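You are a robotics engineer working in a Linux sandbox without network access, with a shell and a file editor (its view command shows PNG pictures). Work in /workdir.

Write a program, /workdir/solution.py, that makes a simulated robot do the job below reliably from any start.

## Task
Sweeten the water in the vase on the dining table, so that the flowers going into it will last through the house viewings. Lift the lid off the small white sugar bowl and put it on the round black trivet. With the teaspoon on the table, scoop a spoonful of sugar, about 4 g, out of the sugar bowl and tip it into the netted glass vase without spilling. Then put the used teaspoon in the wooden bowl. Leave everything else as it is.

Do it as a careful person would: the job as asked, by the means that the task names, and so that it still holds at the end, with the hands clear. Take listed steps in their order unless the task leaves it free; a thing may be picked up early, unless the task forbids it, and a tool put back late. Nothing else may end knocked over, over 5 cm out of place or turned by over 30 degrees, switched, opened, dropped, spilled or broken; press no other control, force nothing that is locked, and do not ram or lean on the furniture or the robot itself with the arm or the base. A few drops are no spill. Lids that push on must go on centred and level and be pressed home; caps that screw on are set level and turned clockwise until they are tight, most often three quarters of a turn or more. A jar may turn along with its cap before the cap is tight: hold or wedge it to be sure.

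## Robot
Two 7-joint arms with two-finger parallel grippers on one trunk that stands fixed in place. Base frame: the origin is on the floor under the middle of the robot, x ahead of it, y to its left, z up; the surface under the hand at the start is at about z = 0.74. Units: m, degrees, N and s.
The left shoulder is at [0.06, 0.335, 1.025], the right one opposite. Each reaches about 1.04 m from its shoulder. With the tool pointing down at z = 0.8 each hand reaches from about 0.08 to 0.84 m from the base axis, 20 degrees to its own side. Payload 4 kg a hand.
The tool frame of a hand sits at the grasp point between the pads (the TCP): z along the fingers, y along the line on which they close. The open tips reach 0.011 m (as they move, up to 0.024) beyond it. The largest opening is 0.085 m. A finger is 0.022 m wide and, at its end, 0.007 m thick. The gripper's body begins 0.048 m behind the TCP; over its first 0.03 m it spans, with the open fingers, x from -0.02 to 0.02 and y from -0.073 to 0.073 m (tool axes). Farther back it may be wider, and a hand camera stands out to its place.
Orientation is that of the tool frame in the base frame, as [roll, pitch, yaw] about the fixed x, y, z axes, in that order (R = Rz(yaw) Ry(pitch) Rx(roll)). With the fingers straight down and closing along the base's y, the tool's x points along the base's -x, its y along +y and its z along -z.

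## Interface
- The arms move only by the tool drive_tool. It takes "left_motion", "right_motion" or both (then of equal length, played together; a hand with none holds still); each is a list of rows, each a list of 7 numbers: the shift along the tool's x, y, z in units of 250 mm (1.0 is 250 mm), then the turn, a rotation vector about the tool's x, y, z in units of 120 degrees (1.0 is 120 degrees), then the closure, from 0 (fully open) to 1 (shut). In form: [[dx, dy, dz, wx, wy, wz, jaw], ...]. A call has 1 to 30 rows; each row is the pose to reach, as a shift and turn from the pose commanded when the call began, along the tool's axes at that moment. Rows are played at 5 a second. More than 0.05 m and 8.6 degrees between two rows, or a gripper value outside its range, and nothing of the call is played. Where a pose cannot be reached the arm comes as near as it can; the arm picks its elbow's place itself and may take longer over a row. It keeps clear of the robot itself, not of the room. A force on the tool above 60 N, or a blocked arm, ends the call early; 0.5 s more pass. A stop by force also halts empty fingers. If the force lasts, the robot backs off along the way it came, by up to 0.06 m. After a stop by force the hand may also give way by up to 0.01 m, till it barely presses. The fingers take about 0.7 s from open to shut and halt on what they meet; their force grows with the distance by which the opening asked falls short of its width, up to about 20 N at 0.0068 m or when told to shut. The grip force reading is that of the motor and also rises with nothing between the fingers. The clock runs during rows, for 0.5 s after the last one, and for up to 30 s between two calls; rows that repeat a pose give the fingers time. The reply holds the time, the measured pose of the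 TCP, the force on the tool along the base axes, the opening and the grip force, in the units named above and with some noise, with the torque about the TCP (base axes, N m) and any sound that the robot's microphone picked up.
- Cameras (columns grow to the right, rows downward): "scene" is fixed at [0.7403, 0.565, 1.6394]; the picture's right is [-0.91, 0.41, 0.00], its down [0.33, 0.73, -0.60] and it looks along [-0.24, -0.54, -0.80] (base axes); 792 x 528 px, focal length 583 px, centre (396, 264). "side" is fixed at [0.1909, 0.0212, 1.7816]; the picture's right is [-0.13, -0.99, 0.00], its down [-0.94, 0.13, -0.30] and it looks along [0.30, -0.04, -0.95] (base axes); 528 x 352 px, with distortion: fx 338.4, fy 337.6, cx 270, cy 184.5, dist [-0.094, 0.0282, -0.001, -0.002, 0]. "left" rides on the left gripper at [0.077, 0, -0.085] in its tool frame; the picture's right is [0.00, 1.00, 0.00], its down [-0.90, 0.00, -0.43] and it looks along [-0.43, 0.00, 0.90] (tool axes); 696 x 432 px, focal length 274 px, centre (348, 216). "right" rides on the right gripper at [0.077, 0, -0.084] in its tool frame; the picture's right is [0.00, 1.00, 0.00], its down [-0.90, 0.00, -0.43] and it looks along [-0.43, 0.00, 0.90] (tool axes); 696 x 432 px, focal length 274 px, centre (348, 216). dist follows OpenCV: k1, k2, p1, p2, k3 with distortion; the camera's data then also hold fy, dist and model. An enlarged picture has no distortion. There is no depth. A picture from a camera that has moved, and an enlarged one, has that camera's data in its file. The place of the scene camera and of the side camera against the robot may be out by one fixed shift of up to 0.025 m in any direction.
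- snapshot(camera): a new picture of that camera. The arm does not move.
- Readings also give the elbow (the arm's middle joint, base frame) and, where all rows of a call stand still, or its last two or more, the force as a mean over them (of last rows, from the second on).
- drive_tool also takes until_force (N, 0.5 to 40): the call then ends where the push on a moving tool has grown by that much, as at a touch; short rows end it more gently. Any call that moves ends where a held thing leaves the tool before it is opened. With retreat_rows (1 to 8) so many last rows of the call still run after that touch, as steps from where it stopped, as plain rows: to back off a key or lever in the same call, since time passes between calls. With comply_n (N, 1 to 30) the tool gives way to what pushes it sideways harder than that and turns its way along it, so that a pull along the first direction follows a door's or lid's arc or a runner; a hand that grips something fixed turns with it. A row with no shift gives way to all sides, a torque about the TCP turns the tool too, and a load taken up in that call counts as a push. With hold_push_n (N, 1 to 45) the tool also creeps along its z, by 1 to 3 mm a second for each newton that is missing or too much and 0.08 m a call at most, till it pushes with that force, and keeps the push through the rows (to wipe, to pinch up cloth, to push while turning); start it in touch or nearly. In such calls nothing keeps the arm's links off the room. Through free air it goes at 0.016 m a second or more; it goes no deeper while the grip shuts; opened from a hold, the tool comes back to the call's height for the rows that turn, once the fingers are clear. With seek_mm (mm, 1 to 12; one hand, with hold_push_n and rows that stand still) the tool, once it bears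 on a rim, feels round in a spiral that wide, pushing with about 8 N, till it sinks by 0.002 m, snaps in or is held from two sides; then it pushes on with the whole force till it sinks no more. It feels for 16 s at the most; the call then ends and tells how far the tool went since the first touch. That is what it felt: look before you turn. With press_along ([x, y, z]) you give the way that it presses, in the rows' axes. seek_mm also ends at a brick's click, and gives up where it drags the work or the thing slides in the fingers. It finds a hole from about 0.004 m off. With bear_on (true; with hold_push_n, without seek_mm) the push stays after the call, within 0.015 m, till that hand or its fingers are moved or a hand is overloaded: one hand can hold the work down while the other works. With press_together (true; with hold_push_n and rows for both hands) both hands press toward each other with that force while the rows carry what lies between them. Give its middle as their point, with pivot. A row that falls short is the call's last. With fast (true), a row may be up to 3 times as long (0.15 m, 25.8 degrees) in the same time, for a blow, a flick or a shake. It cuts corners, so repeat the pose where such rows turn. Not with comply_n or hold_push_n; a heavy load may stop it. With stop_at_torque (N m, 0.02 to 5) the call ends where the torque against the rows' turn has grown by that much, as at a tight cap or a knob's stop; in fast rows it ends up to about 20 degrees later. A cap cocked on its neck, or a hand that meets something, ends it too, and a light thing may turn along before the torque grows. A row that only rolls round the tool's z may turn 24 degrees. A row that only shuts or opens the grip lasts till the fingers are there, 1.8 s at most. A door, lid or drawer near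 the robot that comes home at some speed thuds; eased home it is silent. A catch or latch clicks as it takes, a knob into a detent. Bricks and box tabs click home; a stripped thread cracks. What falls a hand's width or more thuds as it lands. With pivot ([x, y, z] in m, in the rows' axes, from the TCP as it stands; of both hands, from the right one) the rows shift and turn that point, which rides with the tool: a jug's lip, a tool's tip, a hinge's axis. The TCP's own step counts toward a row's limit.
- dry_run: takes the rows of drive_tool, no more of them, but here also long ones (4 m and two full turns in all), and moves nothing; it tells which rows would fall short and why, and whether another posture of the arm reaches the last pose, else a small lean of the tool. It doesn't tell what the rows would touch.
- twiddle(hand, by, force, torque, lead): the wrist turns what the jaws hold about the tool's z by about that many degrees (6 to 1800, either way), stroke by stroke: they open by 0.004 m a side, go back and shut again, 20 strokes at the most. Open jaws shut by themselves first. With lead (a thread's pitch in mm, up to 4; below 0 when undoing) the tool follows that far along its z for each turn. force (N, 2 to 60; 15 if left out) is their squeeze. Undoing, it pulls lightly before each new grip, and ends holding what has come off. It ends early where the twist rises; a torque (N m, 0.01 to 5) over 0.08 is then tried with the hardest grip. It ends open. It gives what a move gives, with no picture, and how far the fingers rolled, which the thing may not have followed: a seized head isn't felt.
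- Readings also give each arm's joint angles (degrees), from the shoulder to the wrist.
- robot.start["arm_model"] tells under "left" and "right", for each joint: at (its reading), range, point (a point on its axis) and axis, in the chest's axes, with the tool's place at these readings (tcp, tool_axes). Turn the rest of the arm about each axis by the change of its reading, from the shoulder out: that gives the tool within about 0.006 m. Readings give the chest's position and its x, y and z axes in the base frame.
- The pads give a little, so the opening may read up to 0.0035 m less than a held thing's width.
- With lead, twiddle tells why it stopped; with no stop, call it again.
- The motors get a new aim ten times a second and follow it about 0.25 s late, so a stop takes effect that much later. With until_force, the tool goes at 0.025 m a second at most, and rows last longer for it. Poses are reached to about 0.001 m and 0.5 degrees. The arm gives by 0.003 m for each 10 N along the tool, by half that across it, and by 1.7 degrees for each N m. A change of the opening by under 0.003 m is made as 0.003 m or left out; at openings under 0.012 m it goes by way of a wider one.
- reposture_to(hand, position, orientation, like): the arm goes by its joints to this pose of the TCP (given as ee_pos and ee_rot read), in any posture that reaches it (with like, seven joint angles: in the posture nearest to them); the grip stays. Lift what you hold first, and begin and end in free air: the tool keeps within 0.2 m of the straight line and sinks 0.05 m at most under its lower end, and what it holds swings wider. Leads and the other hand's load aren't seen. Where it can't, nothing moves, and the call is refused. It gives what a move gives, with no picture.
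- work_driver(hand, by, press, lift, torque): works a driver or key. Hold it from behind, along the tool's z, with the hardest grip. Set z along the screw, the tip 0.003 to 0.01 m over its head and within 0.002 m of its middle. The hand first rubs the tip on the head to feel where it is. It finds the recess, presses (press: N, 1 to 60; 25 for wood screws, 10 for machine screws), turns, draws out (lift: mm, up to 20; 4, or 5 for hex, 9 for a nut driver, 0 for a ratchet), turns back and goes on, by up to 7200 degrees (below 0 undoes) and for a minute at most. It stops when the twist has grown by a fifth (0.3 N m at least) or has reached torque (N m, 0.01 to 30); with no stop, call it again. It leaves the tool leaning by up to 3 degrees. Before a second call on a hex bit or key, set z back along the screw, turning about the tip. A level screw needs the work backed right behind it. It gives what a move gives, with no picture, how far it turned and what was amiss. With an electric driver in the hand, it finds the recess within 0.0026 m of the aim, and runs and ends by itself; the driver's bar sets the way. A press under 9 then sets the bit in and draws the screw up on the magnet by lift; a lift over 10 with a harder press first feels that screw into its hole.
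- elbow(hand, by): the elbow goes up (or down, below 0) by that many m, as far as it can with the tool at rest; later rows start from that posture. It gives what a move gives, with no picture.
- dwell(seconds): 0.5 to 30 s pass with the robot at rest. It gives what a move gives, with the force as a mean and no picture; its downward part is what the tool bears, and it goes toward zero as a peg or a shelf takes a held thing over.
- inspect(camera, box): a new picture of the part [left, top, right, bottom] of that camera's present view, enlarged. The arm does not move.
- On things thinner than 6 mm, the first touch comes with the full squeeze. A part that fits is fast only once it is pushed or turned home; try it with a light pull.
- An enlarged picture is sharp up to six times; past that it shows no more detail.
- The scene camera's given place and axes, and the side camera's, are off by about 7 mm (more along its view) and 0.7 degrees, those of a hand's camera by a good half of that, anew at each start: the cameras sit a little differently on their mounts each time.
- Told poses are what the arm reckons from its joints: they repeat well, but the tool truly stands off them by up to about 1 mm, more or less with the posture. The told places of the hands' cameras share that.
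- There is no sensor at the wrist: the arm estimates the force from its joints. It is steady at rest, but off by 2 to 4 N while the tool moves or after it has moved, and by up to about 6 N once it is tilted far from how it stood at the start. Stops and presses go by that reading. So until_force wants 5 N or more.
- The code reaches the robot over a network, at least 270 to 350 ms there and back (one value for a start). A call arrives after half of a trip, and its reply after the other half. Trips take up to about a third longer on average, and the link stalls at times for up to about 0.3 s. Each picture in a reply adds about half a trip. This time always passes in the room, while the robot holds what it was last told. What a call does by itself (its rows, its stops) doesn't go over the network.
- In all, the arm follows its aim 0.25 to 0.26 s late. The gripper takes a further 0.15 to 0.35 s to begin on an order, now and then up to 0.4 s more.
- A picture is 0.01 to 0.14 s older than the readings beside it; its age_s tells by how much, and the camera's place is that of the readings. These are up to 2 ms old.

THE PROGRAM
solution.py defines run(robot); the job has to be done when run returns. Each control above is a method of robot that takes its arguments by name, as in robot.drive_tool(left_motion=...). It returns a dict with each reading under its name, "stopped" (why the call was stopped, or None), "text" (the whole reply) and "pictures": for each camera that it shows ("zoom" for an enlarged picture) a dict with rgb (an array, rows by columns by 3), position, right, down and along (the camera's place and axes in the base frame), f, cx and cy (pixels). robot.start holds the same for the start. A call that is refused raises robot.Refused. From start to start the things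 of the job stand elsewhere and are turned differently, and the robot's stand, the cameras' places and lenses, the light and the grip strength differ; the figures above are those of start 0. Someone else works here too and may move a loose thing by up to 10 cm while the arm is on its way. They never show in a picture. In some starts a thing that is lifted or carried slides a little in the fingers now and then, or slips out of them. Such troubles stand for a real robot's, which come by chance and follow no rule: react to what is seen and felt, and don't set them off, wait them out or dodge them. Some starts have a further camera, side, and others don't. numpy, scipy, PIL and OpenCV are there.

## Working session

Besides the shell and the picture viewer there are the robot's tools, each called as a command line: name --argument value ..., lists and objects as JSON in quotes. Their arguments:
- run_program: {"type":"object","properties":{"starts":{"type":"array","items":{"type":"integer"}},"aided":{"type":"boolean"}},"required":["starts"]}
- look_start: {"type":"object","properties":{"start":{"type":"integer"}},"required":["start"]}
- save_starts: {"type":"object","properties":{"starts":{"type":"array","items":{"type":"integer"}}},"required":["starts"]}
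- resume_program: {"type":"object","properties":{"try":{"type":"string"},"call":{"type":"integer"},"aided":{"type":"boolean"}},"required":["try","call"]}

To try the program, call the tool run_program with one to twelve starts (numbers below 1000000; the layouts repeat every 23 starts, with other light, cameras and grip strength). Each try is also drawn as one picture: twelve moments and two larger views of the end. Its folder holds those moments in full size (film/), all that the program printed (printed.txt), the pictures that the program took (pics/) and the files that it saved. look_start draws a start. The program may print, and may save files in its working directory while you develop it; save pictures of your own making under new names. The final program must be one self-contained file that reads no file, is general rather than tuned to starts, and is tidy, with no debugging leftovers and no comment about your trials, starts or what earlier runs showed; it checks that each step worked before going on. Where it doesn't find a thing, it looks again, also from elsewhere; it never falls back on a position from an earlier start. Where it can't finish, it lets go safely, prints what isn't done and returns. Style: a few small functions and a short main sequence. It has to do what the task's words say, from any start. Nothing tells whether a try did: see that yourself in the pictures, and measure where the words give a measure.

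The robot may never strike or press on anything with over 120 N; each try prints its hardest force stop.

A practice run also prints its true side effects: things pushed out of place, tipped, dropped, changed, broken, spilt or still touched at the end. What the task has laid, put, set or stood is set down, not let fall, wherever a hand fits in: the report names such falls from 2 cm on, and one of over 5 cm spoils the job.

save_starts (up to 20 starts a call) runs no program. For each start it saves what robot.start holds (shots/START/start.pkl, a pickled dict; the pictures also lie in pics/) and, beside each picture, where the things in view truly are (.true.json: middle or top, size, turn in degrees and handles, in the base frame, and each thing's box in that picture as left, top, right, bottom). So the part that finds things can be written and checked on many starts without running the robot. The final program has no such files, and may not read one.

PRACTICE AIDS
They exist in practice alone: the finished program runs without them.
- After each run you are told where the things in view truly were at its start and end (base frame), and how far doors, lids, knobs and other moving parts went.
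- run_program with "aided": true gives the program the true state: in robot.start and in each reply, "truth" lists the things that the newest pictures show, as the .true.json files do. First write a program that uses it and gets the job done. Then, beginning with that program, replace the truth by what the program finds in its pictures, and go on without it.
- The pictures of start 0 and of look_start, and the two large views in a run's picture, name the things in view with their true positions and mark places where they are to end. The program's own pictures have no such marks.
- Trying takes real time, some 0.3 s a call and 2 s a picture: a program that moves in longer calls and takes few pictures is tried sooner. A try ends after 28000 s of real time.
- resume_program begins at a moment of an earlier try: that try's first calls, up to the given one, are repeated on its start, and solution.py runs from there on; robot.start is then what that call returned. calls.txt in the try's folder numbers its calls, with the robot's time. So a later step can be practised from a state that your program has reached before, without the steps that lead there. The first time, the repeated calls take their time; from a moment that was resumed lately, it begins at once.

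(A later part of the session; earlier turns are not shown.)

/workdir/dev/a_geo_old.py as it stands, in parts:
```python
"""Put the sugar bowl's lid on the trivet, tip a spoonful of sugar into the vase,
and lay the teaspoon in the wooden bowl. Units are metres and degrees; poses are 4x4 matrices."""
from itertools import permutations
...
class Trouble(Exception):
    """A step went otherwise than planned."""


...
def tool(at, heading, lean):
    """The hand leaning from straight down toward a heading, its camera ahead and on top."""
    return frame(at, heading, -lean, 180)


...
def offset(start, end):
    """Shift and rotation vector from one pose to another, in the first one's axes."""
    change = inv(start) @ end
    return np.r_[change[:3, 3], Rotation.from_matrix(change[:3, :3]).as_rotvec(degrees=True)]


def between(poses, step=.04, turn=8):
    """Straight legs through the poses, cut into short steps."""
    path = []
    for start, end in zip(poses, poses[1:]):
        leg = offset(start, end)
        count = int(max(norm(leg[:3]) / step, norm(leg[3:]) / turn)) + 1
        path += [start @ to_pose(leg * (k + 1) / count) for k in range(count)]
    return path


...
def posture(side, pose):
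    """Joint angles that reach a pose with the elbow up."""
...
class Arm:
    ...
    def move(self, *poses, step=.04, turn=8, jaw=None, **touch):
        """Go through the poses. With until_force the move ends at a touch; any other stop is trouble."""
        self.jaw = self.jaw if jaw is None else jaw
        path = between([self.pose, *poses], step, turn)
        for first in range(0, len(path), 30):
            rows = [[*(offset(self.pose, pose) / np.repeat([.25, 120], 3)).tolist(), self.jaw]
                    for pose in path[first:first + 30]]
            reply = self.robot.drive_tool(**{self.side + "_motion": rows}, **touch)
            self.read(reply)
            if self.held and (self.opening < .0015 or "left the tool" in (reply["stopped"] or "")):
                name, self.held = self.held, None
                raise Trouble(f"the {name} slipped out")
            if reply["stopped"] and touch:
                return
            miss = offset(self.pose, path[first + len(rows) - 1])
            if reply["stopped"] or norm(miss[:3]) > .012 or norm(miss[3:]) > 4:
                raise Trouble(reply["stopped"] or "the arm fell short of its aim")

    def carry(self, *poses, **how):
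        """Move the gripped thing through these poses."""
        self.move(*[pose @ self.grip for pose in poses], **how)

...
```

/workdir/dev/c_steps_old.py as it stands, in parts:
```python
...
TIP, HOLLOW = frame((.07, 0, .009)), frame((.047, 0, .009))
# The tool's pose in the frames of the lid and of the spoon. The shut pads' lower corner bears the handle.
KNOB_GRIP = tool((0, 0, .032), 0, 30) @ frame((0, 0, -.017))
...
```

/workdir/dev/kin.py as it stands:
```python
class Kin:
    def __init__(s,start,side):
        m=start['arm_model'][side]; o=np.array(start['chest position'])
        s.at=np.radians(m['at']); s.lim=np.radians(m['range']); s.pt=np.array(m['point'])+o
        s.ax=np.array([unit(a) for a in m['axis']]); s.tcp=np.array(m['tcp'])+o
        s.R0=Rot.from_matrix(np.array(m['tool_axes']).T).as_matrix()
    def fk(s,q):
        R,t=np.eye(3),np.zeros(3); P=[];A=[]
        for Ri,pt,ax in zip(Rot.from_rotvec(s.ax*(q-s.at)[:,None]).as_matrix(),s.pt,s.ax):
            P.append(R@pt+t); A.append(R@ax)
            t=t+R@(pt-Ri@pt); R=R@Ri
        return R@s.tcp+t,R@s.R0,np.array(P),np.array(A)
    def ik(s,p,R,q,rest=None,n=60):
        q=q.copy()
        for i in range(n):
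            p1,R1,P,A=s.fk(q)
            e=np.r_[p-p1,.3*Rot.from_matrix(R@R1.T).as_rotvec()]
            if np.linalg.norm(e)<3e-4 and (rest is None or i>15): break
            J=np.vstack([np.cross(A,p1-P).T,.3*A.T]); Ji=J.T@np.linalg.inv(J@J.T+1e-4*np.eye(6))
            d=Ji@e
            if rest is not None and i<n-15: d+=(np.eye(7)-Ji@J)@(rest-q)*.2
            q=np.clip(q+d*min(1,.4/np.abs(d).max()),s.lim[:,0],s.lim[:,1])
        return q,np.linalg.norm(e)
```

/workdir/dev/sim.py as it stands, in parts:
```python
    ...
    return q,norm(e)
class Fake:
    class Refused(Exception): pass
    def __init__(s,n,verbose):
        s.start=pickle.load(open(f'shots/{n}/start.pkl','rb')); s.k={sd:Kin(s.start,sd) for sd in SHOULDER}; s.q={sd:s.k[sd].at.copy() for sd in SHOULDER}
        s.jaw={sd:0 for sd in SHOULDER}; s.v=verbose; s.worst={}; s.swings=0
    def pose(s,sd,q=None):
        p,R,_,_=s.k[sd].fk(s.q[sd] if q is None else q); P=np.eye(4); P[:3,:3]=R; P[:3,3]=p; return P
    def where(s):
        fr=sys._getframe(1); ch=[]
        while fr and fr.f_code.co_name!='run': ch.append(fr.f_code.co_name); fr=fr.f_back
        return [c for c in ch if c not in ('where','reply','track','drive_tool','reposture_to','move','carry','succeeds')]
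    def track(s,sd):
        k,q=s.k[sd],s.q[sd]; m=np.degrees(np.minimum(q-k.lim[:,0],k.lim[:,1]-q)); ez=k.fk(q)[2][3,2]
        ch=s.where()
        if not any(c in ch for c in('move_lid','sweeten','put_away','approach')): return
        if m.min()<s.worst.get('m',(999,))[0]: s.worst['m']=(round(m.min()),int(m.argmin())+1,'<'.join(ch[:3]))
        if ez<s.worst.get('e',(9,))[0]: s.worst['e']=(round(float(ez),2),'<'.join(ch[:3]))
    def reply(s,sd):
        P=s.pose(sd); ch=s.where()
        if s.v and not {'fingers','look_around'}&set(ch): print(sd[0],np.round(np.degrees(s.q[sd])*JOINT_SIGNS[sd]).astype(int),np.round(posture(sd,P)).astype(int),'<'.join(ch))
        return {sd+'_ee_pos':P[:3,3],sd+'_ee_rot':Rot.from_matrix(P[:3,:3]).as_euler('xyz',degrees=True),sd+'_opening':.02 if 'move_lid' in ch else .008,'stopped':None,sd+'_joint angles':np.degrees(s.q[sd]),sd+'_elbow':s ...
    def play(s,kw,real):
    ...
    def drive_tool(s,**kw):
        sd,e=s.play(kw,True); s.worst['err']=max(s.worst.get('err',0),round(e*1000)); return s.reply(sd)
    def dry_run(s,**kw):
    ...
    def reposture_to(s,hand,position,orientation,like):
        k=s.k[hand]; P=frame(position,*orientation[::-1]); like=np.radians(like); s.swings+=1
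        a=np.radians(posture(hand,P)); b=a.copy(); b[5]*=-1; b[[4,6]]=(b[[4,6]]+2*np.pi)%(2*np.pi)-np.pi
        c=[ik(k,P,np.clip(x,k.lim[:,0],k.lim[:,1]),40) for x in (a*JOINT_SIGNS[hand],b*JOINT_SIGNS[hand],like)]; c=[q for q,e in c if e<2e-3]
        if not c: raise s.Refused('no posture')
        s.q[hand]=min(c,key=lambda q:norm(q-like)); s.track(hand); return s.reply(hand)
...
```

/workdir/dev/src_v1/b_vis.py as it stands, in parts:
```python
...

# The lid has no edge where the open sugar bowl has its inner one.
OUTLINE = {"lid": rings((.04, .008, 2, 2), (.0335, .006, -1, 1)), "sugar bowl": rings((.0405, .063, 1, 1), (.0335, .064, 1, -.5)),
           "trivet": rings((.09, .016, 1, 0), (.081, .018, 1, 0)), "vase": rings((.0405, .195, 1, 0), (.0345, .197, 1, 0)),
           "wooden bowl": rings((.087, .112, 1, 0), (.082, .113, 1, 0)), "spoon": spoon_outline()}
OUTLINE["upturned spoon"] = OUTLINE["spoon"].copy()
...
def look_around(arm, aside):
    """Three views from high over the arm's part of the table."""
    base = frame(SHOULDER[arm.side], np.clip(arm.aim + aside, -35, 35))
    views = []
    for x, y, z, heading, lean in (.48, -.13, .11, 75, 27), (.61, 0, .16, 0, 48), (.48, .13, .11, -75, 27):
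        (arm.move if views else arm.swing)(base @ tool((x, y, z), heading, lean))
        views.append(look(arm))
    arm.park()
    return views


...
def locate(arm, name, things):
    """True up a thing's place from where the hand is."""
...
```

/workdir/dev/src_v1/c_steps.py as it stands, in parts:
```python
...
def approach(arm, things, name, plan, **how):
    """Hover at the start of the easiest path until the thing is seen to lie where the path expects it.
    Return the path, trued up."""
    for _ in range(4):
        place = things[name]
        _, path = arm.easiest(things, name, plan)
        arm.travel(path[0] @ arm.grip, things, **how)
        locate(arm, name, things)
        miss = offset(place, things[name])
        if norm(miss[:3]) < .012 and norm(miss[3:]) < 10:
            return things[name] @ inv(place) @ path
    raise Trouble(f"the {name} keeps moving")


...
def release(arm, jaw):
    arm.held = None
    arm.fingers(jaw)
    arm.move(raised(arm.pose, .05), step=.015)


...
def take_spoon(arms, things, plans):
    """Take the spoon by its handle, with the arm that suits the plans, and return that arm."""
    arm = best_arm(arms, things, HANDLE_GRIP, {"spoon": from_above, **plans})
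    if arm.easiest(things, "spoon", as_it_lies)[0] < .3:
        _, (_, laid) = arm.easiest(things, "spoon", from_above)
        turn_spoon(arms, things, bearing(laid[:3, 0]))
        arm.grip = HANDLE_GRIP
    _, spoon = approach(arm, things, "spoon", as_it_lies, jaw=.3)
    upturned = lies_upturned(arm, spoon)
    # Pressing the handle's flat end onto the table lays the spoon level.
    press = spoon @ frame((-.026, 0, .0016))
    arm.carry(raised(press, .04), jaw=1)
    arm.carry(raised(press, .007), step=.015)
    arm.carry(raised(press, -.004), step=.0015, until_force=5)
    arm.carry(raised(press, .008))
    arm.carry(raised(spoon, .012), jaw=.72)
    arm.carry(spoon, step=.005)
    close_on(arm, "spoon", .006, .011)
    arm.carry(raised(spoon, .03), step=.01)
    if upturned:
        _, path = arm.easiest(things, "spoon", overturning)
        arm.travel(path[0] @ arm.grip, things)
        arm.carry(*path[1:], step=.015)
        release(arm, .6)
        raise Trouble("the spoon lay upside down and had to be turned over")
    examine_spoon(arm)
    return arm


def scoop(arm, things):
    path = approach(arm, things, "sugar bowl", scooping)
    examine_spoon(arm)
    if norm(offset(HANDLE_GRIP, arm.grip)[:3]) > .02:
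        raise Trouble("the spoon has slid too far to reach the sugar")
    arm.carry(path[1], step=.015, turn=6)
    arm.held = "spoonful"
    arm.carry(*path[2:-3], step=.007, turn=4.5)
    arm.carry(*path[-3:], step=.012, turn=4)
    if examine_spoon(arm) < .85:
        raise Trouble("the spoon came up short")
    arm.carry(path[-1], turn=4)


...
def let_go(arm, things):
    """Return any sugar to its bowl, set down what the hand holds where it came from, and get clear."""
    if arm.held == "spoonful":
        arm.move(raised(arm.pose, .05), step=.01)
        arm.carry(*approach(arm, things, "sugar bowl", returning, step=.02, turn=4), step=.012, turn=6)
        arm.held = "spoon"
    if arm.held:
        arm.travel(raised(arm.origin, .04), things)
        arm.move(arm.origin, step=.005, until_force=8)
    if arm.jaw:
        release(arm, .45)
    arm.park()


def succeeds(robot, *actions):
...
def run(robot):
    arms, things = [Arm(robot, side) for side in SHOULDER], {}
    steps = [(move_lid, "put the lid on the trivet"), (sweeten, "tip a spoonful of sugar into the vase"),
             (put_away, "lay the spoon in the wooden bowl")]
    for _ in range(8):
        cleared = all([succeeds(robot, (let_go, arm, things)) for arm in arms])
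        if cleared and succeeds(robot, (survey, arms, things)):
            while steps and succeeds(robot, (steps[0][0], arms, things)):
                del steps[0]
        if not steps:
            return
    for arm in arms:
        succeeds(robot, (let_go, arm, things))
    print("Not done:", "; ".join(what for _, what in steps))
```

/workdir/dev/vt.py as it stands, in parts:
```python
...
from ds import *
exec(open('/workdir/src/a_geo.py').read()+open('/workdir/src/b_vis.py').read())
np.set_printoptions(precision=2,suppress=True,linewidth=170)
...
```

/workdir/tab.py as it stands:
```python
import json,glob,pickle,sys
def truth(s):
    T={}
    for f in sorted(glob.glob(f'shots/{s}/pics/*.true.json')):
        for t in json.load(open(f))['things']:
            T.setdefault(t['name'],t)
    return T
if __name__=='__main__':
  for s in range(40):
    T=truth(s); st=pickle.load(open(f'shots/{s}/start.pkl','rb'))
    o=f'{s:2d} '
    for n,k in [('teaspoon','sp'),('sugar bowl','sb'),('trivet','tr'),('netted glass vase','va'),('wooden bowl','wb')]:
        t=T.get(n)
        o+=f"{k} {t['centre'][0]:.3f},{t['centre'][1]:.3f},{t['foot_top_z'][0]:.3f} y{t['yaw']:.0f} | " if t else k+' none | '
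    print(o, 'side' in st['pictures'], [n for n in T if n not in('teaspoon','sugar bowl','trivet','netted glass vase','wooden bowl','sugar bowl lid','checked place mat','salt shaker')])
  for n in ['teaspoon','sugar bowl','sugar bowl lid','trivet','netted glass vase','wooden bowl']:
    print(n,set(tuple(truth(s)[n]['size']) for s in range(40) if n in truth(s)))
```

```bash
cd /workdir && cat > src/a_geo.py <<'E'
"""Put the sugar bowl's lid on the trivet, tip a spoonful of sugar into the vase,
and lay the teaspoon in the wooden bowl. Units are metres and degrees; poses are 4x4 matrices."""
from itertools import permutations, product

import cv2
import numpy as np
from numpy.linalg import inv, norm
from scipy.ndimage import map_coordinates
from scipy.optimize import differential_evolution, least_squares
from scipy.spatial.transform import Rotation

TABLE, FREE_AIR = 0.740, 1.1
SHOULDER = {"left": np.array([0.06, 0.335, 1.025]), "right": np.array([0.06, -0.335, 1.025])}
UPPER_ARM, FOREARM, WRIST_TO_TCP = 0.4208, 0.3143, 0.3095
# Each joint's distance from the one before, the axis that it turns about (1 is y, 2 is z), and its usable range.
LENGTHS, AXES = (0, 0, 0, UPPER_ARM, 0, FOREARM, WRIST_TO_TCP), (2, 1, 2, 1, 2, 1, 2)
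LOWEST, HIGHEST = np.array([(-175, -126, -175, 12, -175, -117, -175), (175, 126, 175, 145, 175, 117, 175)])
JOINT_SIGNS = {"left": np.array([-1, 1, 1, 1, 1, 1, 1]), "right": np.array([1, 1, -1, 1, -1, 1, -1])}
# Balls that cover the hand, its camera and the spoon: x, y, z in the tool frame, radius.
HAND = np.array([(0, 0, .01, .015), (0, 0, -.03, .035), (0, 0, -.08, .055), (0, 0, -.15, .05),
                 (0, 0, -.23, .05), (0, 0, -.31, .06), (.08, 0, -.1, .04), (.035, 0, .09, .02)])
# The robot's own pole and arm bases as upright cylinders: x, y, top, radius.
TRUNK = [(0, 0, 2, .1), (.06, .335, 1.1, .1), (.06, -.335, 1.1, .1)]
# Radius and height of the round things. A thing's place is the middle of its foot.
SIZE = {"lid": (.039, .036), "sugar bowl": (.045, .065), "trivet": (.09, .018),
        "vase": (.066, .198), "wooden bowl": (.087, .113)}


class Trouble(Exception):
    """A step went otherwise than planned."""


def frame(at=(0, 0, 0), yaw=0, pitch=0, roll=0):
    pose = np.eye(4)
    pose[:3, :3] = Rotation.from_euler("ZYX", [yaw, pitch, roll], degrees=True).as_matrix()
    pose[:3, 3] = at
    return pose


def tool(at, heading, lean):
    """The hand leaning from straight down toward a heading, its camera ahead and on top."""
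    return frame(at, heading, -lean, 180)


def raised(pose, by):
    pose = pose.copy()
    pose[2, 3] += by
    return pose


# The spoon's frame lies under its middle on the table, x toward its tip.
TIP, HOLLOW = frame((.07, 0, .009)), frame((.047, 0, .009))
# The tool's pose in the frames of the lid and of the spoon. The shut pads' lower corner bears the handle.
KNOB_GRIP = tool((0, 0, .032), 0, 30) @ frame((0, 0, -.017))
UPRIGHT_GRIP = tool((0, 0, .026), 0, 0)
HANDLE_GRIP = tool((-.029, 0, .0006), 0, 60) @ frame((.011, 0, -.0238))


def at_least(pose, height):
    return raised(pose, max(0, height - pose[2, 3]))


def bearing(vector):
    return np.degrees(np.arctan2(vector[1], vector[0]))


def apart(one, other):
    return norm(one[:2, 3] - other[:2, 3])


def to_pose(six):
    """A shift and rotation vector, or rows of them, as poses."""
    pose = np.zeros(six.shape[:-1] + (4, 4))
    pose[..., :3, :3] = Rotation.from_rotvec(six[..., 3:], degrees=True).as_matrix()
    pose[..., :3, 3], pose[..., 3, 3] = six[..., :3], 1
    return pose


def offset(start, end):
    """Shift and rotation vector from one pose to another, in the first one's axes."""
    change = inv(start) @ end
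    return np.hstack([change[..., :3, 3], Rotation.from_matrix(change[..., :3, :3]).as_rotvec(degrees=True)])


def steps(start, end, step, turn):
    """How many steps of this length and angle lie between two poses."""
    leg = offset(start, end)
    return max(norm(leg[..., :3], axis=-1).max() / step, norm(leg[..., 3:], axis=-1).max() / turn)


def between(poses, step=.04, turn=8):
    """Straight legs through the poses, cut into short steps."""
    path = []
    for start, end in zip(poses, poses[1:]):
        leg, count = offset(start, end), int(steps(start, end, step, turn)) + 1
        path += [start @ to_pose(leg * (k + 1) / count) for k in range(count)]
    return np.array(path)


def clearance(routes, things):
    """For each route, the smallest gap between the hand and the things or the robot's trunk."""
    x, y, z, _ = np.moveaxis(between(routes) @ np.c_[HAND[:, :3], np.ones(len(HAND))].T, 2, 0)
    posts = TRUNK + [(*place[:2, 3], place[2, 3] + SIZE[name][1], SIZE[name][0]) for name, place in things.items() if name in SIZE]
    return np.min([np.maximum(np.hypot(x - px, y - py) - radius, z - top) - HAND[:, 3] for px, py, top, radius in posts], (0, 1, 3))


def postures(side, pose):
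    """The two sets of joint angles that reach a pose with the elbow up, the less twisted wrist first."""
    wrist = pose[:3, 3] - WRIST_TO_TCP * pose[:3, 2] - SHOULDER[side]
    cosine = (wrist @ wrist - UPPER_ARM ** 2 - FOREARM ** 2) / (2 * UPPER_ARM * FOREARM)
    elbow = np.arccos(np.clip(cosine, -1, 1))
    tilt = np.arccos(wrist[2] / norm(wrist)) - np.arctan2(FOREARM * np.sin(elbow), UPPER_ARM + FOREARM * np.cos(elbow))
    hand = inv(frame(yaw=bearing(wrist), pitch=np.degrees(tilt + elbow))) @ pose @ frame(yaw=180)
    angles = Rotation.from_matrix(hand[:3, :3]).as_euler("ZYZ", degrees=True)
    mirrored = (angles * (1, -1, 1) + (360, 180, 360)) % 360 - 180
    return [np.r_[bearing(wrist), np.degrees(tilt), 0, np.degrees(elbow), rest]
            for rest in sorted((angles, mirrored), key=lambda a: abs(a[0]) + abs(a[2]) / 2)]


def rehearse(side, joints, routes):
    """Follow routes as the arm does, turning the joints as little as can be. For each, return
    how near a joint comes to its limit and how low the elbow gets."""
    room, height = [], []
    for goal in between(routes, .03, 5) @ frame(yaw=180):
        links = [frame(SHOULDER[side])]
        for length, axis, angles in zip(LENGTHS, AXES, joints.T):
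            links.append(links[-1] @ to_pose(np.outer(angles, np.eye(6)[3 + axis]) + length * np.eye(6)[2]))
        seen = inv(links[-1]) @ links[1:]
        axes = seen[range(7), :, :3, AXES]
        effect = np.dstack([np.cross(seen[..., :3, 3], axes), .3 * axes]).swapaxes(0, 1)
        error = offset(links[-1], goal) * np.repeat([np.degrees(1), .3], 3)
        joints = joints + (effect @ np.linalg.solve(effect.mT @ effect + 1e-4 * np.eye(6), error[..., None]))[..., 0]
        room.append(np.minimum(joints - LOWEST, HIGHEST - joints).min(1))
        height.append(links[4][:, 2, 3])
    return np.min(room, 0), np.min(height, 0)


class Arm:
    def __init__(self, robot, side):
        self.robot, self.side, self.jaw = robot, side, 0.0
        self.held = None  # name of what the fingers hold
        self.grip = np.eye(4)  # the tool's pose in the frame of what it holds, or is about to
        self.origin = None  # the tool's pose where it took hold
        self.correction = np.eye(4)  # how the hand's camera sits off its told mount
        self.read(robot.start)
        self.aim = self.ahead(frame((.6, self.pose[1, 3], 0)))  # bearing of this arm's part of the table

    def read(self, reply):
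        self.pose = frame(reply[self.side + "_ee_pos"], *reply[self.side + "_ee_rot"][::-1])
        self.joints = reply[self.side + "_joint angles"] * JOINT_SIGNS[self.side]
        self.opening = reply[self.side + "_opening"]

    def check(self, reply):
        self.read(reply)
        if self.held and (self.opening < .0015 or "left the tool" in (reply["stopped"] or "")):
            name, self.held = self.held, None
            raise Trouble(f"the {name} slipped out")

    def move(self, *poses, step=.04, turn=8, jaw=None, slack=1, **touch):
        """Go through the poses. With until_force the move ends at a touch; any other stop is trouble."""
        self.jaw = self.jaw if jaw is None else jaw
        path = between([self.pose, *poses], step, turn)
        for part in np.split(path, range(30, len(path), 30)):
            rows = [[*row, self.jaw] for row in (offset(self.pose, part) / np.repeat([.25, 120], 3)).tolist()]
            reply = self.robot.drive_tool(**{self.side + "_motion": rows}, **touch)
            self.check(reply)
            if reply["stopped"] and touch:
                return
            if reply["stopped"] or steps(self.pose, part[-1], .012, 4) > slack:
                raise Trouble(reply["stopped"] or "the arm fell short of its aim")

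    def carry(self, *poses, **how):
        """Move the gripped thing through these poses."""
        self.move(*poses @ self.grip, **how)

    def fingers(self, jaw):
        self.move(self.pose, jaw=jaw)

    def swing(self, pose, joints=None):
        """Rise into free air and go to a pose there by the joints."""
        if self.pose[2, 3] < FREE_AIR - .01:
            self.move(at_least(self.pose, FREE_AIR), slack=10)
        like = JOINT_SIGNS[self.side] * (postures(self.side, pose)[0] if joints is None else joints)
        turn = Rotation.from_matrix(pose[:3, :3]).as_euler("xyz", degrees=True)
        self.check(self.robot.reposture_to(hand=self.side, position=pose[:3, 3].tolist(), orientation=turn.tolist(), like=like.tolist()))

    def park(self):
        self.swing(tool((.38, 1.2 * SHOULDER[self.side][1], 1.25), 0, 30))

    def ahead(self, place):
        return bearing(place[:3, 3] - SHOULDER[self.side])

    def ways(self, goal):
        """Ways to above a pose, each with the joint angles that it starts from: up and across, turning
        either way round, or after a swing that sugar on the spoon rules out."""
        for twist, height in product((np.eye(3), np.diag([-1, -1, 1])), TABLE + np.array([.12, .18, .25, .33])):
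            start, end = at_least(self.pose, height), at_least(goal, height)
            middle = start @ to_pose(offset(start, end) / 2)
            middle[:3, :3] = twist @ middle[:3, :3]
            yield self.joints, [self.pose, start, middle, end]
        if self.held != "spoonful":
            above = at_least(goal, FREE_AIR)
            for joints in postures(self.side, above):
                yield joints, [above] * 4

    def easiest(self, things, name, plan):
        """Of the paths that plan(place, heading) offers at a thing and the ways there, the pair that keeps
        farthest from joint limits and obstacles. Return its ease (1 is ample, below 0 won't do), path and way."""
        place = things[name]
        others = {other: at for other, at in things.items() if apart(at, place) > .03}
        options = [(path, way) for aside in sorted(range(-100, 101, 10), key=abs)
                   for path in plan(place, self.ahead(place) + aside) for way in self.ways(path[0] @ self.grip)]
        routes = np.array([[*poses, *path @ self.grip] for path, (_, poses) in options]).swapaxes(0, 1)
        room, elbow = rehearse(self.side, np.array([joints for _, (joints, _) in options]), routes)
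        margins = np.array([room / 30, (elbow - .95) / .2, clearance(routes[1:4], things) / .04, clearance(routes[3:], others) / .04])
        ease = 1 - norm(np.maximum(1 - margins, 0), axis=0)
        best = np.argmax(ease > ease.max() - .03)
        return ease[best], *options[best]

    def travel(self, things, name, plan, **how):
        """Go to the start of the easiest path at a thing, and return that path."""
        _, path, (joints, poses) = self.easiest(things, name, plan)
        if joints is not self.joints:
            self.swing(poses[0], joints)
        self.move(*poses[1:], path[0] @ self.grip, **how)
        return path
E
python3 - <<'E'
p='/workdir/src/c_steps.py'; s=open(p).read()
def rep(a,b):
    global s
    assert a in s,a
    s=s.replace(a,b)
rep("""        _, path = arm.easiest(things, name, plan)
        arm.travel(path[0] @ arm.grip, things, **how)
        locate(arm, name, things)
        miss = offset(place, things[name])
        if norm(miss[:3]) < .012 and norm(miss[3:]) < 10:
""","""        path = arm.travel(things, name, plan, **how)
        locate(arm, name, things)
        if steps(place, things[name], .012, 10) < 1:
""")
rep("""        _, (_, laid) = arm.easiest(things, "spoon", from_above)
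""","""        _, (_, laid), _ = arm.easiest(things, "spoon", from_above)
""")
rep("""        _, path = arm.easiest(things, "spoon", overturning)
        arm.travel(path[0] @ arm.grip, things)
        arm.carry(*path[1:], step=.015)
""","""        arm.carry(*arm.travel(things, "spoon", overturning), step=.015)
""")
rep("""        arm.travel(raised(arm.origin, .04), things)
        arm.move(arm.origin, step=.005, until_force=8)
    if arm.jaw:
        release(arm, .45)
    arm.park()""","""        home = arm.origin @ inv(arm.grip)
        arm.travel(things, arm.held, lambda *_: [[raised(home, .04), home]])
        arm.carry(home, step=.005, until_force=8)
    if arm.jaw > .45:
        release(arm, .45)
    arm.park()""")
s=s.replace("steps = [(move_lid","jobs = [(move_lid").replace("while steps and succeeds(robot, (steps[0][0]","while jobs and succeeds(robot, (jobs[0][0]").replace("del steps[0]","del jobs[0]").replace("if not steps:","if not jobs:").replace("in steps))","in jobs))")
open(p,'w').write(s)
p='/workdir/src/b_vis.py'; s=open(p).read()
rep("(arm.move if views else arm.swing)(base @ tool((x, y, z), heading, lean))","""pose = base @ tool((x, y, z), heading, lean)
        if not views:
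            arm.swing(pose)
        arm.move(pose, jaw=0)""")
open(p,'w').write(s)
p='/workdir/dev/sim.py'; s=open(p).read()
s=s.replace("posture(sd,P)","postures(sd,P)[0]").replace("posture(hand,P)","postures(hand,P)[0]").replace("'where','reply'","'where','play','reply'")
open(p,'w').write(s)
E
time python3 dev/sim.py -v 6 | tail -42; time python3 dev/sim.py -a
```

```text
l [ -6  48 -21  73   5  33  23] [-17  46   0  74 -22  35  41] travel<approach<move_lid
l [ -6  52 -21  76   6  27  23] [-17  50   0  76 -26  29  46] move_lid
l [ -6  50 -21  74   6  31  23] [-17  48   0  74 -23  33  43] move_lid
l [ 2 41 -3 94  7 15 -6] [-1 41  0 94  0 14  0] travel<approach<move_lid
l [ 1 44 -3 95  7 11 -6] [-1 44  0 95  0 10  0] move_lid
l [ 1 46 -2 96  8  8 -6] [-1 46  0 96  0  8  0] move_lid
l [ 2 41 -3 94  7 14 -6] [-1 41  0 94  0 14  0] release<move_lid
l [ 4 26 -7 70  4 54 -2] [-1 26  0 71  0 54  0] swing<park<move_lid
l [ 22 -17   1  90 -11  79  23] [ 22 -17   0  90 -11  79  22] swing<park<move_lid
r [ -9  34  18 110 -16  38  83] [  5  32   0 111   0  37  69] travel<approach<turn_spoon<take_spoon<sweeten
r [ -7  38  16 112 -19  32  85] [  5  37   0 112   0  31  69] turn_spoon<take_spoon<sweeten
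r [ -7  40  15 112 -19  30  86] [  5  39   0 113   0  28  69] turn_spoon<take_spoon<sweeten
r [-13  42  24 112 -31  32  60] [  5  39   0 113   0  28  32] turn_spoon<take_spoon<sweeten
r [-16  37  29 110 -27  40  56] [  5  33   0 111   0  36  32] release<turn_spoon<take_spoon<sweeten
r [-25  18  40  80 -11  87  42] [ 5 14  0 81  0 86 32] swing<park<turn_spoon<take_spoon<sweeten
r [-22 -17  -1  90  11  79 -23] [-22 -17   0  90  11  79 -22] swing<park<turn_spoon<take_spoon<sweeten
l [ -75   32    0   82 -109  -42   86] [-75  32   0  81  71  43 -93] swing<travel<approach<take_spoon<sweeten
l [-80  59   8  93 -67 -39  26] [-75  60   0  92 -67 -44  30] travel<approach<take_spoon<sweeten
l [-82  59   8  97 -67 -41  23] [-77  59   0  96 -66 -46  27] take_spoon<sweeten
l [-81  63   7  96 -64 -43  19] [-77  63   0  94 -64 -48  23] take_spoon<sweeten
l [-81  64   7  95 -64 -43  18] [-77  64   0  94 -63 -48  22] take_spoon<sweeten
l [-81  63   7  96 -64 -43  19] [-77  63   0  95 -64 -47  23] take_spoon<sweeten
l [-80  63   8  92 -65 -40  22] [-75  64   0  91 -64 -45  27] take_spoon<sweeten
l [-79  65   8  92 -64 -41  21] [-75  65   0  90 -63 -46  26] take_spoon<sweeten
l [-80  61   8  93 -66 -39  24] [-75  61   0  92 -66 -45  29] take_spoon<sweeten
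l [ -76   32    2   83 -110  -42   87] [-75  32   0  81  71  43 -93] swing<travel<approach<scoop<sweeten
l [-18  28   0  69 -11  49  20] [-19  29   0  69 -11  49  19] swing<travel<approach<scoop<sweeten
l [-15  39  -6  89 -15  19  28] [-19  39   0  89 -24  20  35] travel<approach<scoop<sweeten
l [-21  42   4  76 -10  44  20] [-20  42   0  75  -6  44  17] scoop<sweeten
l [ 12  58 -36 118   4 -42  35] [-14  51   0 118  22 -48  -5] scoop<sweeten
l [ 15  58 -39 121   7 -48  34] [-13  49   0 122  22 -56  -4] scoop<sweeten
l [ 15  58 -39 121   7 -48  34] [-13  49   0 122  22 -56  -4] scoop<sweeten
l [ -4  42 -22  98 -19 -25  29] [-19  40   0  98   0 -23   0] travel<approach<pour<sweeten
l [-68  71  73  81 -20   5  62] [-35  52   0  79 106  48 -19] pour<sweeten
l [ -4  42 -22  98 -18 -25  29] [-19  40   0  98   0 -23   0] pour<sweeten
l [-61  19  19 108 -14  33  13] [-46  19   0 107   0  32   0] travel<approach<put_away
l [-52  31   9 116 -22  13  22] [-46  31   0 115   0  12   0] put_away
l [-57  25  15 113 -19  22  19] [-46  25   0 112   0  21   0] release<put_away
l [-61  19  20 108 -14  32  14] [-46  19   0 107   0  32   0] put_away
l [-65  11  24  89  -7  59   6] [-46  11   0  88   0  59   0] swing<park<put_away
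l [ 22 -17   1  90 -11  79  23] [ 22 -17   0  90 -11  79  22] swing<park<put_away
n 1 troubled 0 margin pct [23. 23. 23.] elbow [1.16 1.16 1.16]
0/0 {'err': 0, 'm': (20, 4, 'turn_spoon<take_spoon<sweeten'), 'e': (1.13, 'scoop<sweeten')} [] 0 
1/0 {'err': 0, 'm': (27, 4, 'swing<travel<approach'), 'e': (1.15, 'scoop<sweeten')} [] 0 
2/0 {'err': 0, 'm': (27, 7, 'pour<sweeten'), 'e': (1.03, 'take_spoon<sweeten')} [] 0 
3/0 {'m': (13, 6, 'swing<park<turn_spoon'), 'e': (1.15, 'scoop<sweeten'), 'err': 0} [] 0 
4/0 {'m': (0, 4, 'swing<park<turn_spoon'), 'e': (1.17, 'scoop<sweeten'), 'err': 18} [] 0 
5/0 {'m': (18, 6, 'swing<travel<approach'), 'e': (1.15, 'scoop<sweeten'), 'err': 0} [] 0 
6/0 {'err': 0, 'm': (23, 4, 'scoop<sweeten'), 'e': (1.16, 'pour<sweeten')} [] 0 
7/0 {'err': 0, 'm': (23, 7, 'pour<sweeten'), 'e': (1.15, 'scoop<sweeten')} [] 0 
8/0 {'m': (0, 6, 'swing<park<turn_spoon'), 'e': (1.06, 'pour<sweeten'), 'err': 0} [] 0 
9/0 {'err': 0, 'm': (27, 4, 'travel<approach<take_spoon'), 'e': (1.16, 'scoop<sweeten')} [] 0 
10/0 {'m': (19, 4, 'take_spoon<sweeten'), 'e': (1.07, 'pour<sweeten'), 'err': 0} [] 0 
11/0 {'m': (16, 6, 'swing<park<turn_spoon'), 'e': (1.17, 'scoop<sweeten'), 'err': 0} [] 0 
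12/0 {'m': (21, 6, 'swing<park<turn_spoon'), 'e': (1.14, 'scoop<sweeten'), 'err': 0} [] 0 
13/0 {'m': (22, 4, 'fingers<release<put_away'), 'e': (1.18, 'scoop<sweeten'), 'err': 0} [] 0 
14/0 {'m': (23, 6, 'swing<travel<approach'), 'e': (1.15, 'scoop<sweeten'), 'err': 0} [] 0 
15/0 {'m': (0, 6, 'swing<park<turn_spoon'), 'e': (1.14, 'scoop<sweeten'), 'err': 15} [] 0 
16/0 {'m': (27, 6, 'swing<park<turn_spoon'), 'e': (1.14, 'scoop<sweeten'), 'err': 0} [] 0 
17/0 {'err': 15, 'm': (0, 6, 'swing<park<turn_spoon'), 'e': (1.14, 'scoop<sweeten')} [] 0 
18/0 {'err': 0, 'm': (15, 6, 'swing<park<turn_spoon'), 'e': (1.16, 'scoop<sweeten')} [] 0 
19/0 {'err': 0, 'm': (18, 6, 'swing<park<turn_spoon'), 'e': (1.16, 'scoop<sweeten')} [] 0 
20/0 {'err': 0, 'm': (25, 6, 'swing<park<put_away'), 'e': (1.17, 'scoop<sweeten')} [] 0 
21/0 {'err': 0, 'm': (9, 6, 'swing<travel<approach'), 'e': (1.08, 'take_spoon<sweeten')} [] 0 
22/0 {'err': 0, 'm': (10, 4, 'travel<approach<take_spoon'), 'e': (1.15, 'scoop<sweeten')} [] 0 
n 23 troubled 0 margin pct [ 0.  0. 19.] elbow [1.03 1.07 1.15]
real	0m4.304s
user	0m4.141s
sys	0m0.135s

real	0m43.549s
user	1m23.896s
sys	0m0.557s
```

```bash
cd /workdir && sed -i "s|        if not any(c in ch for c in('move_lid','sweeten','put_away','approach')): return|        if 'swing' in ch or not any(c in ch for c in('move_lid','sweeten','put_away','approach','travel')): return|; s|sd,e=s.play(kw,True); s.worst|sd,e=s.play(kw,True); e*='swing' not in s.where(); s.worst|" dev/sim.py && time python3 dev/sim.py -j .04 -n 4 | cut -c1-230; time LAM=1e-3 WT=.15 python3 dev/sim.py -j .02 -n 1 -i short,vase,trivet | cut -c1-230
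```

```text
2/0 {'err': 0, 'm': (21, 4, 'pour<sweeten'), 'e': (1.04, 'take_spoon<sweeten')} [] 0 
6/0 {'err': 14, 'm': (0, 4, 'scoop<sweeten'), 'e': (1.11, 'scoop<sweeten')} [] 0 
12/1 {'m': (0, 4, 'pour<sweeten'), 'e': (1.07, 'take_spoon<sweeten'), 'err': 1} [] 0 
4/2 {'m': (0, 7, 'travel<approach<scoop'), 'e': (0.85, 'travel<approach<scoop'), 'err': 183} ['Trouble: the arm fell short of its aim'] 1 Trouble:
12/2 {'m': (0, 7, 'travel<approach<put_away'), 'e': (1.02, 'travel<approach<put_away'), 'err': 74} ['Trouble: the arm fell short of its aim'] 1 Trouble:
13/2 {'m': (4, 7, 'pour<sweeten'), 'e': (1.16, 'scoop<sweeten'), 'err': 0} [] 0 
18/3 {'err': 8, 'm': (0, 7, 'pour<sweeten'), 'e': (1.17, 'scoop<sweeten')} [] 0 
n 92 troubled 2 margin pct [ 0.  12.1 23. ] elbow [0.85 1.11 1.15]
2/0 {'err': 1, 'm': (9, 4, 'travel<let_go'), 'e': (1.04, 'take_spoon<sweeten')} [] 0 
3/0 {'m': (22, 7, 'travel<approach<pour'), 'e': (1.13, 'scoop<sweeten'), 'err': 5} [] 0 
n 23 troubled 0 margin pct [ 9. 22. 26.] elbow [1.04 1.12 1.14]
real	2m59.243s
user	5m49.092s
sys	0m2.245s

real	2m4.586s
user	3m52.490s
sys	0m1.432s
```

```bash
cd /workdir && python3 - <<'E'
p='/workdir/dev/sim.py'; s=open(p).read()
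s=s.replace("class Fake:","""_easiest=Arm.easiest
def _e2(self,things,name,plan):
    r=_easiest(self,things,name,plan)
    if sys._getframe(1).f_code.co_name=='travel':
        self.robot.worst['ease']=min(self.robot.worst.get('ease',(9,)),(round(float(r[0]),2),name))
        if self.robot.v: sys.stdout.write(f"   ease {name} {r[0]:.2f} at {things[name][:2,3]} hd {bearing(r[1][0][:3,0]):.0f} ahead {self.ahead(things[name]):.0f} swing {r[2][0] is not self.joints} z {r[2][1][2][2,3]:.2f} mid {bearing(r[2][1][2][:3,0]):.0f}\\n")
    return r
Arm.easiest=_e2
class Fake:""",1)
open(p,'w').write(s)
E
python3 dev/sim.py -v -j .04 -s 2 4 | grep -A5 -B2 "ease sugar" | head -9;  python3 dev/sim.py -v -j .04 -s 2 12 | grep -A4 -B3 "ease wooden" | head -9; python3 dev/sim.py -v -j .04 -s 3 18 | grep -A4 -B3 "ease vase";  python3 dev/sim.py -v -j .04 -s 2 13 | grep -A4 -B3 "ease vase"; python3 dev/sim.py -v -j .04 -s 0 6 | grep ease; python3 dev/sim.py -v -j .04 -s 1 12 | grep ease
```

```text
r [ -4  62  -2 106  57 -51 -10] [ -5  62   0 106  57 -53 -12] take_spoon<sweeten
r [ -4  57  -2 108  59 -50 -13] [ -5  58   0 108  59 -52 -15] take_spoon<sweeten
   ease sugar bowl 0.97 at [ 0.64 -0.23] hd 80 ahead 10 swing False z 1.07 mid 21
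r [ -29  110  148  101   82 -115 -175] [-10  34   0 101  47  50 -96] travel<approach<scoop<sweeten
l [ 22 -17   1  90 -11  79  23] [ 22 -17   0  90 -11  79  22] swing<park<let_go
   ease spoon 1.00 at [ 0.67 -0.63] hd -56 ahead -26 swing True z 1.10 mid -56
r [ -27   83  151   81   96 -117 -171] [-10  20   0  81  35  75 -72] swing<travel<let_go
r [ -6  23   0  97 103 -43 -77] [ -5  23   0  97 -77  44 104] swing<travel<let_go
--
r [ 60  57 -62  90 -49 -22  92] [ 28  43   0  88  49 -21 -39] travel<approach<pour<sweeten
r [ 44  61 -10  57 -80  52   1] [ 41  61   0  56 -87  57   1] pour<sweeten
r [  27   43    1   90 -136   23  145] [ 28  44   0  89  46 -23 -35] pour<sweeten
   ease wooden bowl 1.00 at [ 0.4  -0.12] hd -48 ahead 32 swing False z 1.07 mid -24
r [  82   90 -144  117 -117 -117  175] [ 49  13   0 115 -24  53 104] travel<approach<put_away
l [ 22 -17   1  90 -11  79  23] [ 22 -17   0  90 -11  79  22] swing<park<let_go
   ease spoon 1.00 at [ 0.57 -0.35] hd 58 ahead -2 swing True z 1.10 mid 58
r [  84   71 -148  100 -127 -117  175] [ 48   2   0  99 -20  77  91] swing<travel<let_go
--
r [ 68  61 -21  83 -50  54 129] [ 57  60   0  81 -66  67 137] scoop<sweeten
r [ 72  60 -24  83 -52  59 130] [ 59  59   0  81 111 -73 -42] scoop<sweeten
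r [ 74  64 -26  82 -54  61 133] [ 60  62   0  80 108 -77 -39] scoop<sweeten
   ease vase 1.00 at [ 1.02 -0.06] hd 6 ahead 16 swing False z 1.07 mid -15
r [ 44  54 -47  70 -72  -8 108] [ 23  48   0  69  74 -16 -68] travel<approach<pour<sweeten
r [ 50  66 -62  74 -48 -18  99] [ 23  53   0  72  51 -20 -43] travel<approach<pour<sweeten
r [  4  60   8  60 -73 -22 167] [  8  59   0  60 110  26 -10] pour<sweeten
r [  20   53    5   72 -127   22  132] [ 23  53   0  72  53 -20 -45] pour<sweeten
r [ -39   62   23   87   51   55 -135] [ -25   59    0   89 -112  -68   36] scoop<sweeten
r [ -42   61   25   87   52   60 -135] [ -28   58    0   88 -110  -74   35] scoop<sweeten
r [ -42   61   25   87   52   59 -135] [ -27   57    0   88 -110  -74   36] scoop<sweeten
   ease vase 1.00 at [ 1.03 -0.29] hd 12 ahead 2 swing False z 1.07 mid 41
r [ -28   56   48   74   66  -10 -104] [ -5  47   0  75 -70 -16  62] travel<approach<pour<sweeten
r [ -31   62   56   75   55  -15 -100] [ -5  49   0  77 -58 -18  49] travel<approach<pour<sweeten
r [   2   57   16   69   57  -34 -167] [  10   55    0   69 -120   27   21] pour<sweeten
r [-34  68  64  78  39 -21 -94] [ -5  50   0  79 -43 -24  34] pour<sweeten
6/0 {'err': 14, 'ease': (-0.52, 'sugar bowl'), 'm': (0, 4, 'scoop<sweeten'), 'e': (1.11, 'scoop<sweeten')} [] 0 
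   ease lid 1.00 at [0.76 0.01] hd -25 ahead -25 swing False z 1.12 mid -12
   ease trivet 1.00 at [0.74 0.31] hd -2 ahead -2 swing False z 1.07 mid -13
l [  6  44 -11  89  23  18 -19] [-2 43  0 90  0 17  0] release<move_lid
   ease spoon 0.86 at [ 0.44 -0.32] hd -81 ahead 2 swing False z 1.05 mid -42
r [-24  35  35 116 -33  38  63] [  2  30   0 117   0  33  32] release<turn_spoon<take_spoon<sweeten
   ease spoon 1.00 at [ 0.44 -0.32] hd -30 ahead -60 swing True z 1.10 mid -30
   ease sugar bowl -0.52 at [0.76 0.01] hd -65 ahead -25 swing False z 0.99 mid -49
   ease vase 1.00 at [0.91 0.08] hd -17 ahead -17 swing False z 1.07 mid -41
   ease wooden bowl 1.00 at [ 0.41 -0.08] hd -50 ahead -50 swing False z 1.07 mid -37
l [-78  28  40 115 -47  26  45] [-50  25   0 114   0  19   0] release<put_away
12/1 {'ease': (0.35, 'spoon'), 'm': (0, 4, 'pour<sweeten'), 'e': (1.07, 'take_spoon<sweeten'), 'err': 1} [] 0 
   ease lid 1.00 at [ 0.64 -0.01] hd -31 ahead -31 swing False z 1.12 mid -15
   ease trivet 1.00 at [0.65 0.26] hd -7 ahead -7 swing False z 0.99 mid -19
l [ -1  35  -7 108  30   7 -28] [ -7  35   0 109   0   6   0] release<move_lid
   ease spoon 0.35 at [ 0.58 -0.33] hd -100 ahead 0 swing False z 1.05 mid -43
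   ease sugar bowl 0.92 at [ 0.64 -0.01] hd 89 ahead 29 swing True z 1.10 mid 89
   ease vase 0.61 at [ 0.93 -0.03] hd 39 ahead 19 swing False z 1.07 mid 64
   ease wooden bowl 1.00 at [ 0.37 -0.04] hd -26 ahead 44 swing False z 1.07 mid 0
r [115  51 -83 114  37  52  46] [ 67  26   0 112 -32  49 116] release<put_away
```

```bash
cd /workdir && python3 - <<'E'
p='/workdir/src/a_geo.py'; s=open(p).read()
def rep(a,b):
    global s
    assert a in s,a
    s=s.replace(a,b)
a=s.index("def rehearse"); b=s.index("class Arm")
s=s[:a]+'''def rehearse(side, joints, goals):
    """The joint angles with which the arm would follow each of many routes, turning its joints as little as it can."""
    for goal in goals @ frame(yaw=180):
        links = [frame(SHOULDER[side])]
        for length, axis, angles in zip(LENGTHS, AXES, joints.T):
            links.append(links[-1] @ to_pose(np.outer(angles, np.eye(6)[3 + axis]) + length * np.eye(6)[2]))
        seen = inv(links[-1]) @ links[1:]
        axes = seen[range(7), :, :3, AXES]
        effect = np.dstack([np.cross(seen[..., :3, 3], axes), .3 * axes]).swapaxes(0, 1)
        error = offset(links[-1], goal) * np.repeat([np.degrees(1), .3], 3)
        joints = joints + (effect @ np.linalg.solve(effect.swapaxes(1, 2) @ effect + 1e-4 * np.eye(6), error[..., None]))[..., 0]
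        yield joints


def joint_room(side, joints, routes):
    """For each route, how far the joints keep from their limits, less what a slight tilt of the tool would change."""
    goals = between(routes, .03, 5)
    one, other = (np.array([*rehearse(side, joints, goals @ frame(pitch=tilt, roll=tilt))]) for tilt in (1.5, -1.5))
    middle = (one + other) / 2
    return (np.minimum(middle - LOWEST, HIGHEST - middle) - abs(one - other)).min((0, 2))


'''+s[b:]
rep("[(-175, -126, -175, 12, -175, -117, -175), (175, 126, 175, 145, 175, 117, 175)]","[(-175, -100, -175, 5, -175, -117, -175), (175, 100, 175, 145, 175, 117, 175)]")
rep("room, elbow = rehearse(","room = joint_room(")
rep("room / 30, (elbow - .95) / .2, ","room / 30, ")
open(p,'w').write(s)
E
time python3 dev/sim.py -j .04 -n 4 | cut -c1-230
```

```text
6/0 {'err': 11, 'ease': (-0.9, 'sugar bowl'), 'm': (0, 4, 'scoop<sweeten'), 'e': (0.97, 'scoop<sweeten')} [] 0 
21/1 {'err': 0, 'ease': (0.35, 'vase'), 'm': (3, 7, 'pour<sweeten'), 'e': (1.04, 'pour<sweeten')} [] 0 
n 92 troubled 0 margin pct [ 0. 13. 24.] elbow [0.97 1.12 1.14]
real	4m37.735s
user	9m7.464s
sys	0m1.511s
```

```bash
cd /workdir && python3 dev/sim.py -v -j .04 -s 1 21 | grep -A12 "ease sugar"; python3 dev/sim.py -a | cut -c1-200
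```

```text
   ease sugar bowl 0.78 at [ 0.7  -0.03] hd 75 ahead 25 swing True z 1.10 mid 75
r [ 19   9  -3 117  76 -18 -64] [ 18   9   0 117  77 -19 -65] swing<travel<approach<scoop<sweeten
r [  7  41   0  47  33  79 -70] [  8  41   0  47  33  78 -70] swing<travel<approach<scoop<sweeten
r [  6  48   4  70  38  54 -88] [  8  48   0  70  41  55 -89] travel<approach<scoop<sweeten
r [ 16  49  -7  60  25  64 -73] [ 13  49   0  60  19  63 -70] scoop<sweeten
r [ -20   64   29   82   52   42 -125] [  -4   60    0   83 -103  -59   44] scoop<sweeten
r [ -24   64   33   83   54   45 -128] [  -6   58    0   84 -100  -65   42] scoop<sweeten
r [ -27   67   35   83   56   46 -132] [ -7  61   0  84 -97 -68  38] scoop<sweeten
   ease vase 0.35 at [ 0.89 -0.06] hd 38 ahead 18 swing False z 1.07 mid 57
r [ -18   49   33   92  121   21 -159] [  2  44   0  93 -61 -39  40] travel<approach<pour<sweeten
r [ -25   88   96   47  150  -51 -136] [-5 65  0 49 80 69  2] pour<sweeten
r [ -19   50   37   90  114   15 -153] [  3  43   0  91 -68 -35  47] pour<sweeten
   ease wooden bowl 1.00 at [ 0.42 -0.03] hd -20 ahead 40 swing True z 1.10 mid -20
0/0 {'err': 0, 'ease': (0.54, 'spoon'), 'm': (20, 4, 'turn_spoon<take_spoon<sweeten'), 'e': (1.13, 'scoop<sweeten')} [] 0 
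1/0 {'err': 0, 'ease': (0.75, 'spoon'), 'm': (27, 4, 'travel<approach<take_spoon'), 'e': (1.15, 'scoop<sweeten')} [] 0 
2/0 {'err': 0, 'ease': (0.82, 'sugar bowl'), 'm': (31, 4, 'move_lid'), 'e': (1.14, 'fingers<close_on<take_spoon')} [] 0 
3/0 {'ease': (0.63, 'spoon'), 'm': (27, 7, 'pour<sweeten'), 'e': (1.15, 'scoop<sweeten'), 'err': 0} [] 0 
4/0 {'ease': (0.84, 'wooden bowl'), 'm': (29, 7, 'scoop<sweeten'), 'e': (1.17, 'scoop<sweeten'), 'err': 0} [] 0 
5/0 {'ease': (0.52, 'spoon'), 'm': (18, 6, 'travel<approach<take_spoon'), 'e': (1.14, 'scoop<sweeten'), 'err': 0} [] 0 
6/0 {'err': 0, 'ease': (0.46, 'sugar bowl'), 'm': (20, 4, 'scoop<sweeten'), 'e': (1.17, 'pour<sweeten')} [] 0 
7/0 {'err': 0, 'ease': (0.53, 'vase'), 'm': (22, 7, 'pour<sweeten'), 'e': (1.15, 'scoop<sweeten')} [] 0 
8/0 {'ease': (0.6, 'vase'), 'm': (24, 7, 'pour<sweeten'), 'e': (1.14, 'scoop<sweeten'), 'err': 0} [] 0 
9/0 {'err': 0, 'ease': (0.77, 'spoon'), 'm': (27, 4, 'travel<approach<take_spoon'), 'e': (1.16, 'scoop<sweeten')} [] 0 
10/0 {'ease': (0.67, 'spoon'), 'm': (19, 4, 'take_spoon<sweeten'), 'e': (1.14, 'scoop<sweeten'), 'err': 0} [] 0 
11/0 {'ease': (0.89, 'wooden bowl'), 'm': (27, 4, 'put_away'), 'e': (1.17, 'scoop<sweeten'), 'err': 0} [] 0 
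12/0 {'ease': (0.87, 'sugar bowl'), 'm': (30, 7, 'scoop<sweeten'), 'e': (1.14, 'scoop<sweeten'), 'err': 0} [] 0 
13/0 {'ease': (0.69, 'spoon'), 'm': (22, 4, 'put_away'), 'e': (1.17, 'scoop<sweeten'), 'err': 0} [] 0 
14/0 {'ease': (0.67, 'spoon'), 'm': (23, 6, 'travel<approach<take_spoon'), 'e': (1.15, 'scoop<sweeten'), 'err': 0} [] 0 
15/0 {'ease': (0.87, 'sugar bowl'), 'm': (30, 7, 'scoop<sweeten'), 'e': (1.14, 'scoop<sweeten'), 'err': 0} [] 0 
16/0 {'ease': (0.83, 'sugar bowl'), 'm': (30, 4, 'travel<approach<take_spoon'), 'e': (1.14, 'scoop<sweeten'), 'err': 0} [] 0 
17/0 {'err': 0, 'ease': (0.87, 'sugar bowl'), 'm': (30, 7, 'scoop<sweeten'), 'e': (1.14, 'scoop<sweeten')} [] 0 
18/0 {'err': 0, 'ease': (0.8, 'spoon'), 'm': (27, 7, 'scoop<sweeten'), 'e': (1.15, 'scoop<sweeten')} [] 0 
19/0 {'err': 0, 'ease': (0.9, 'sugar bowl'), 'm': (32, 4, 'fingers<release<put_away'), 'e': (1.16, 'scoop<sweeten')} [] 0 
20/0 {'err': 0, 'ease': (0.89, 'wooden bowl'), 'm': (29, 7, 'scoop<sweeten'), 'e': (1.18, 'scoop<sweeten')} [] 0 
21/0 {'err': 0, 'ease': (0.5, 'spoon'), 'm': (24, 6, 'take_spoon<sweeten'), 'e': (1.08, 'take_spoon<sweeten')} [] 0 
22/0 {'err': 0, 'ease': (0.68, 'spoon'), 'm': (23, 6, 'travel<approach<take_spoon'), 'e': (1.15, 'scoop<sweeten')} [] 0 
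n 23 troubled 0 margin pct [18. 20. 27.] elbow [1.08 1.14 1.15]
```

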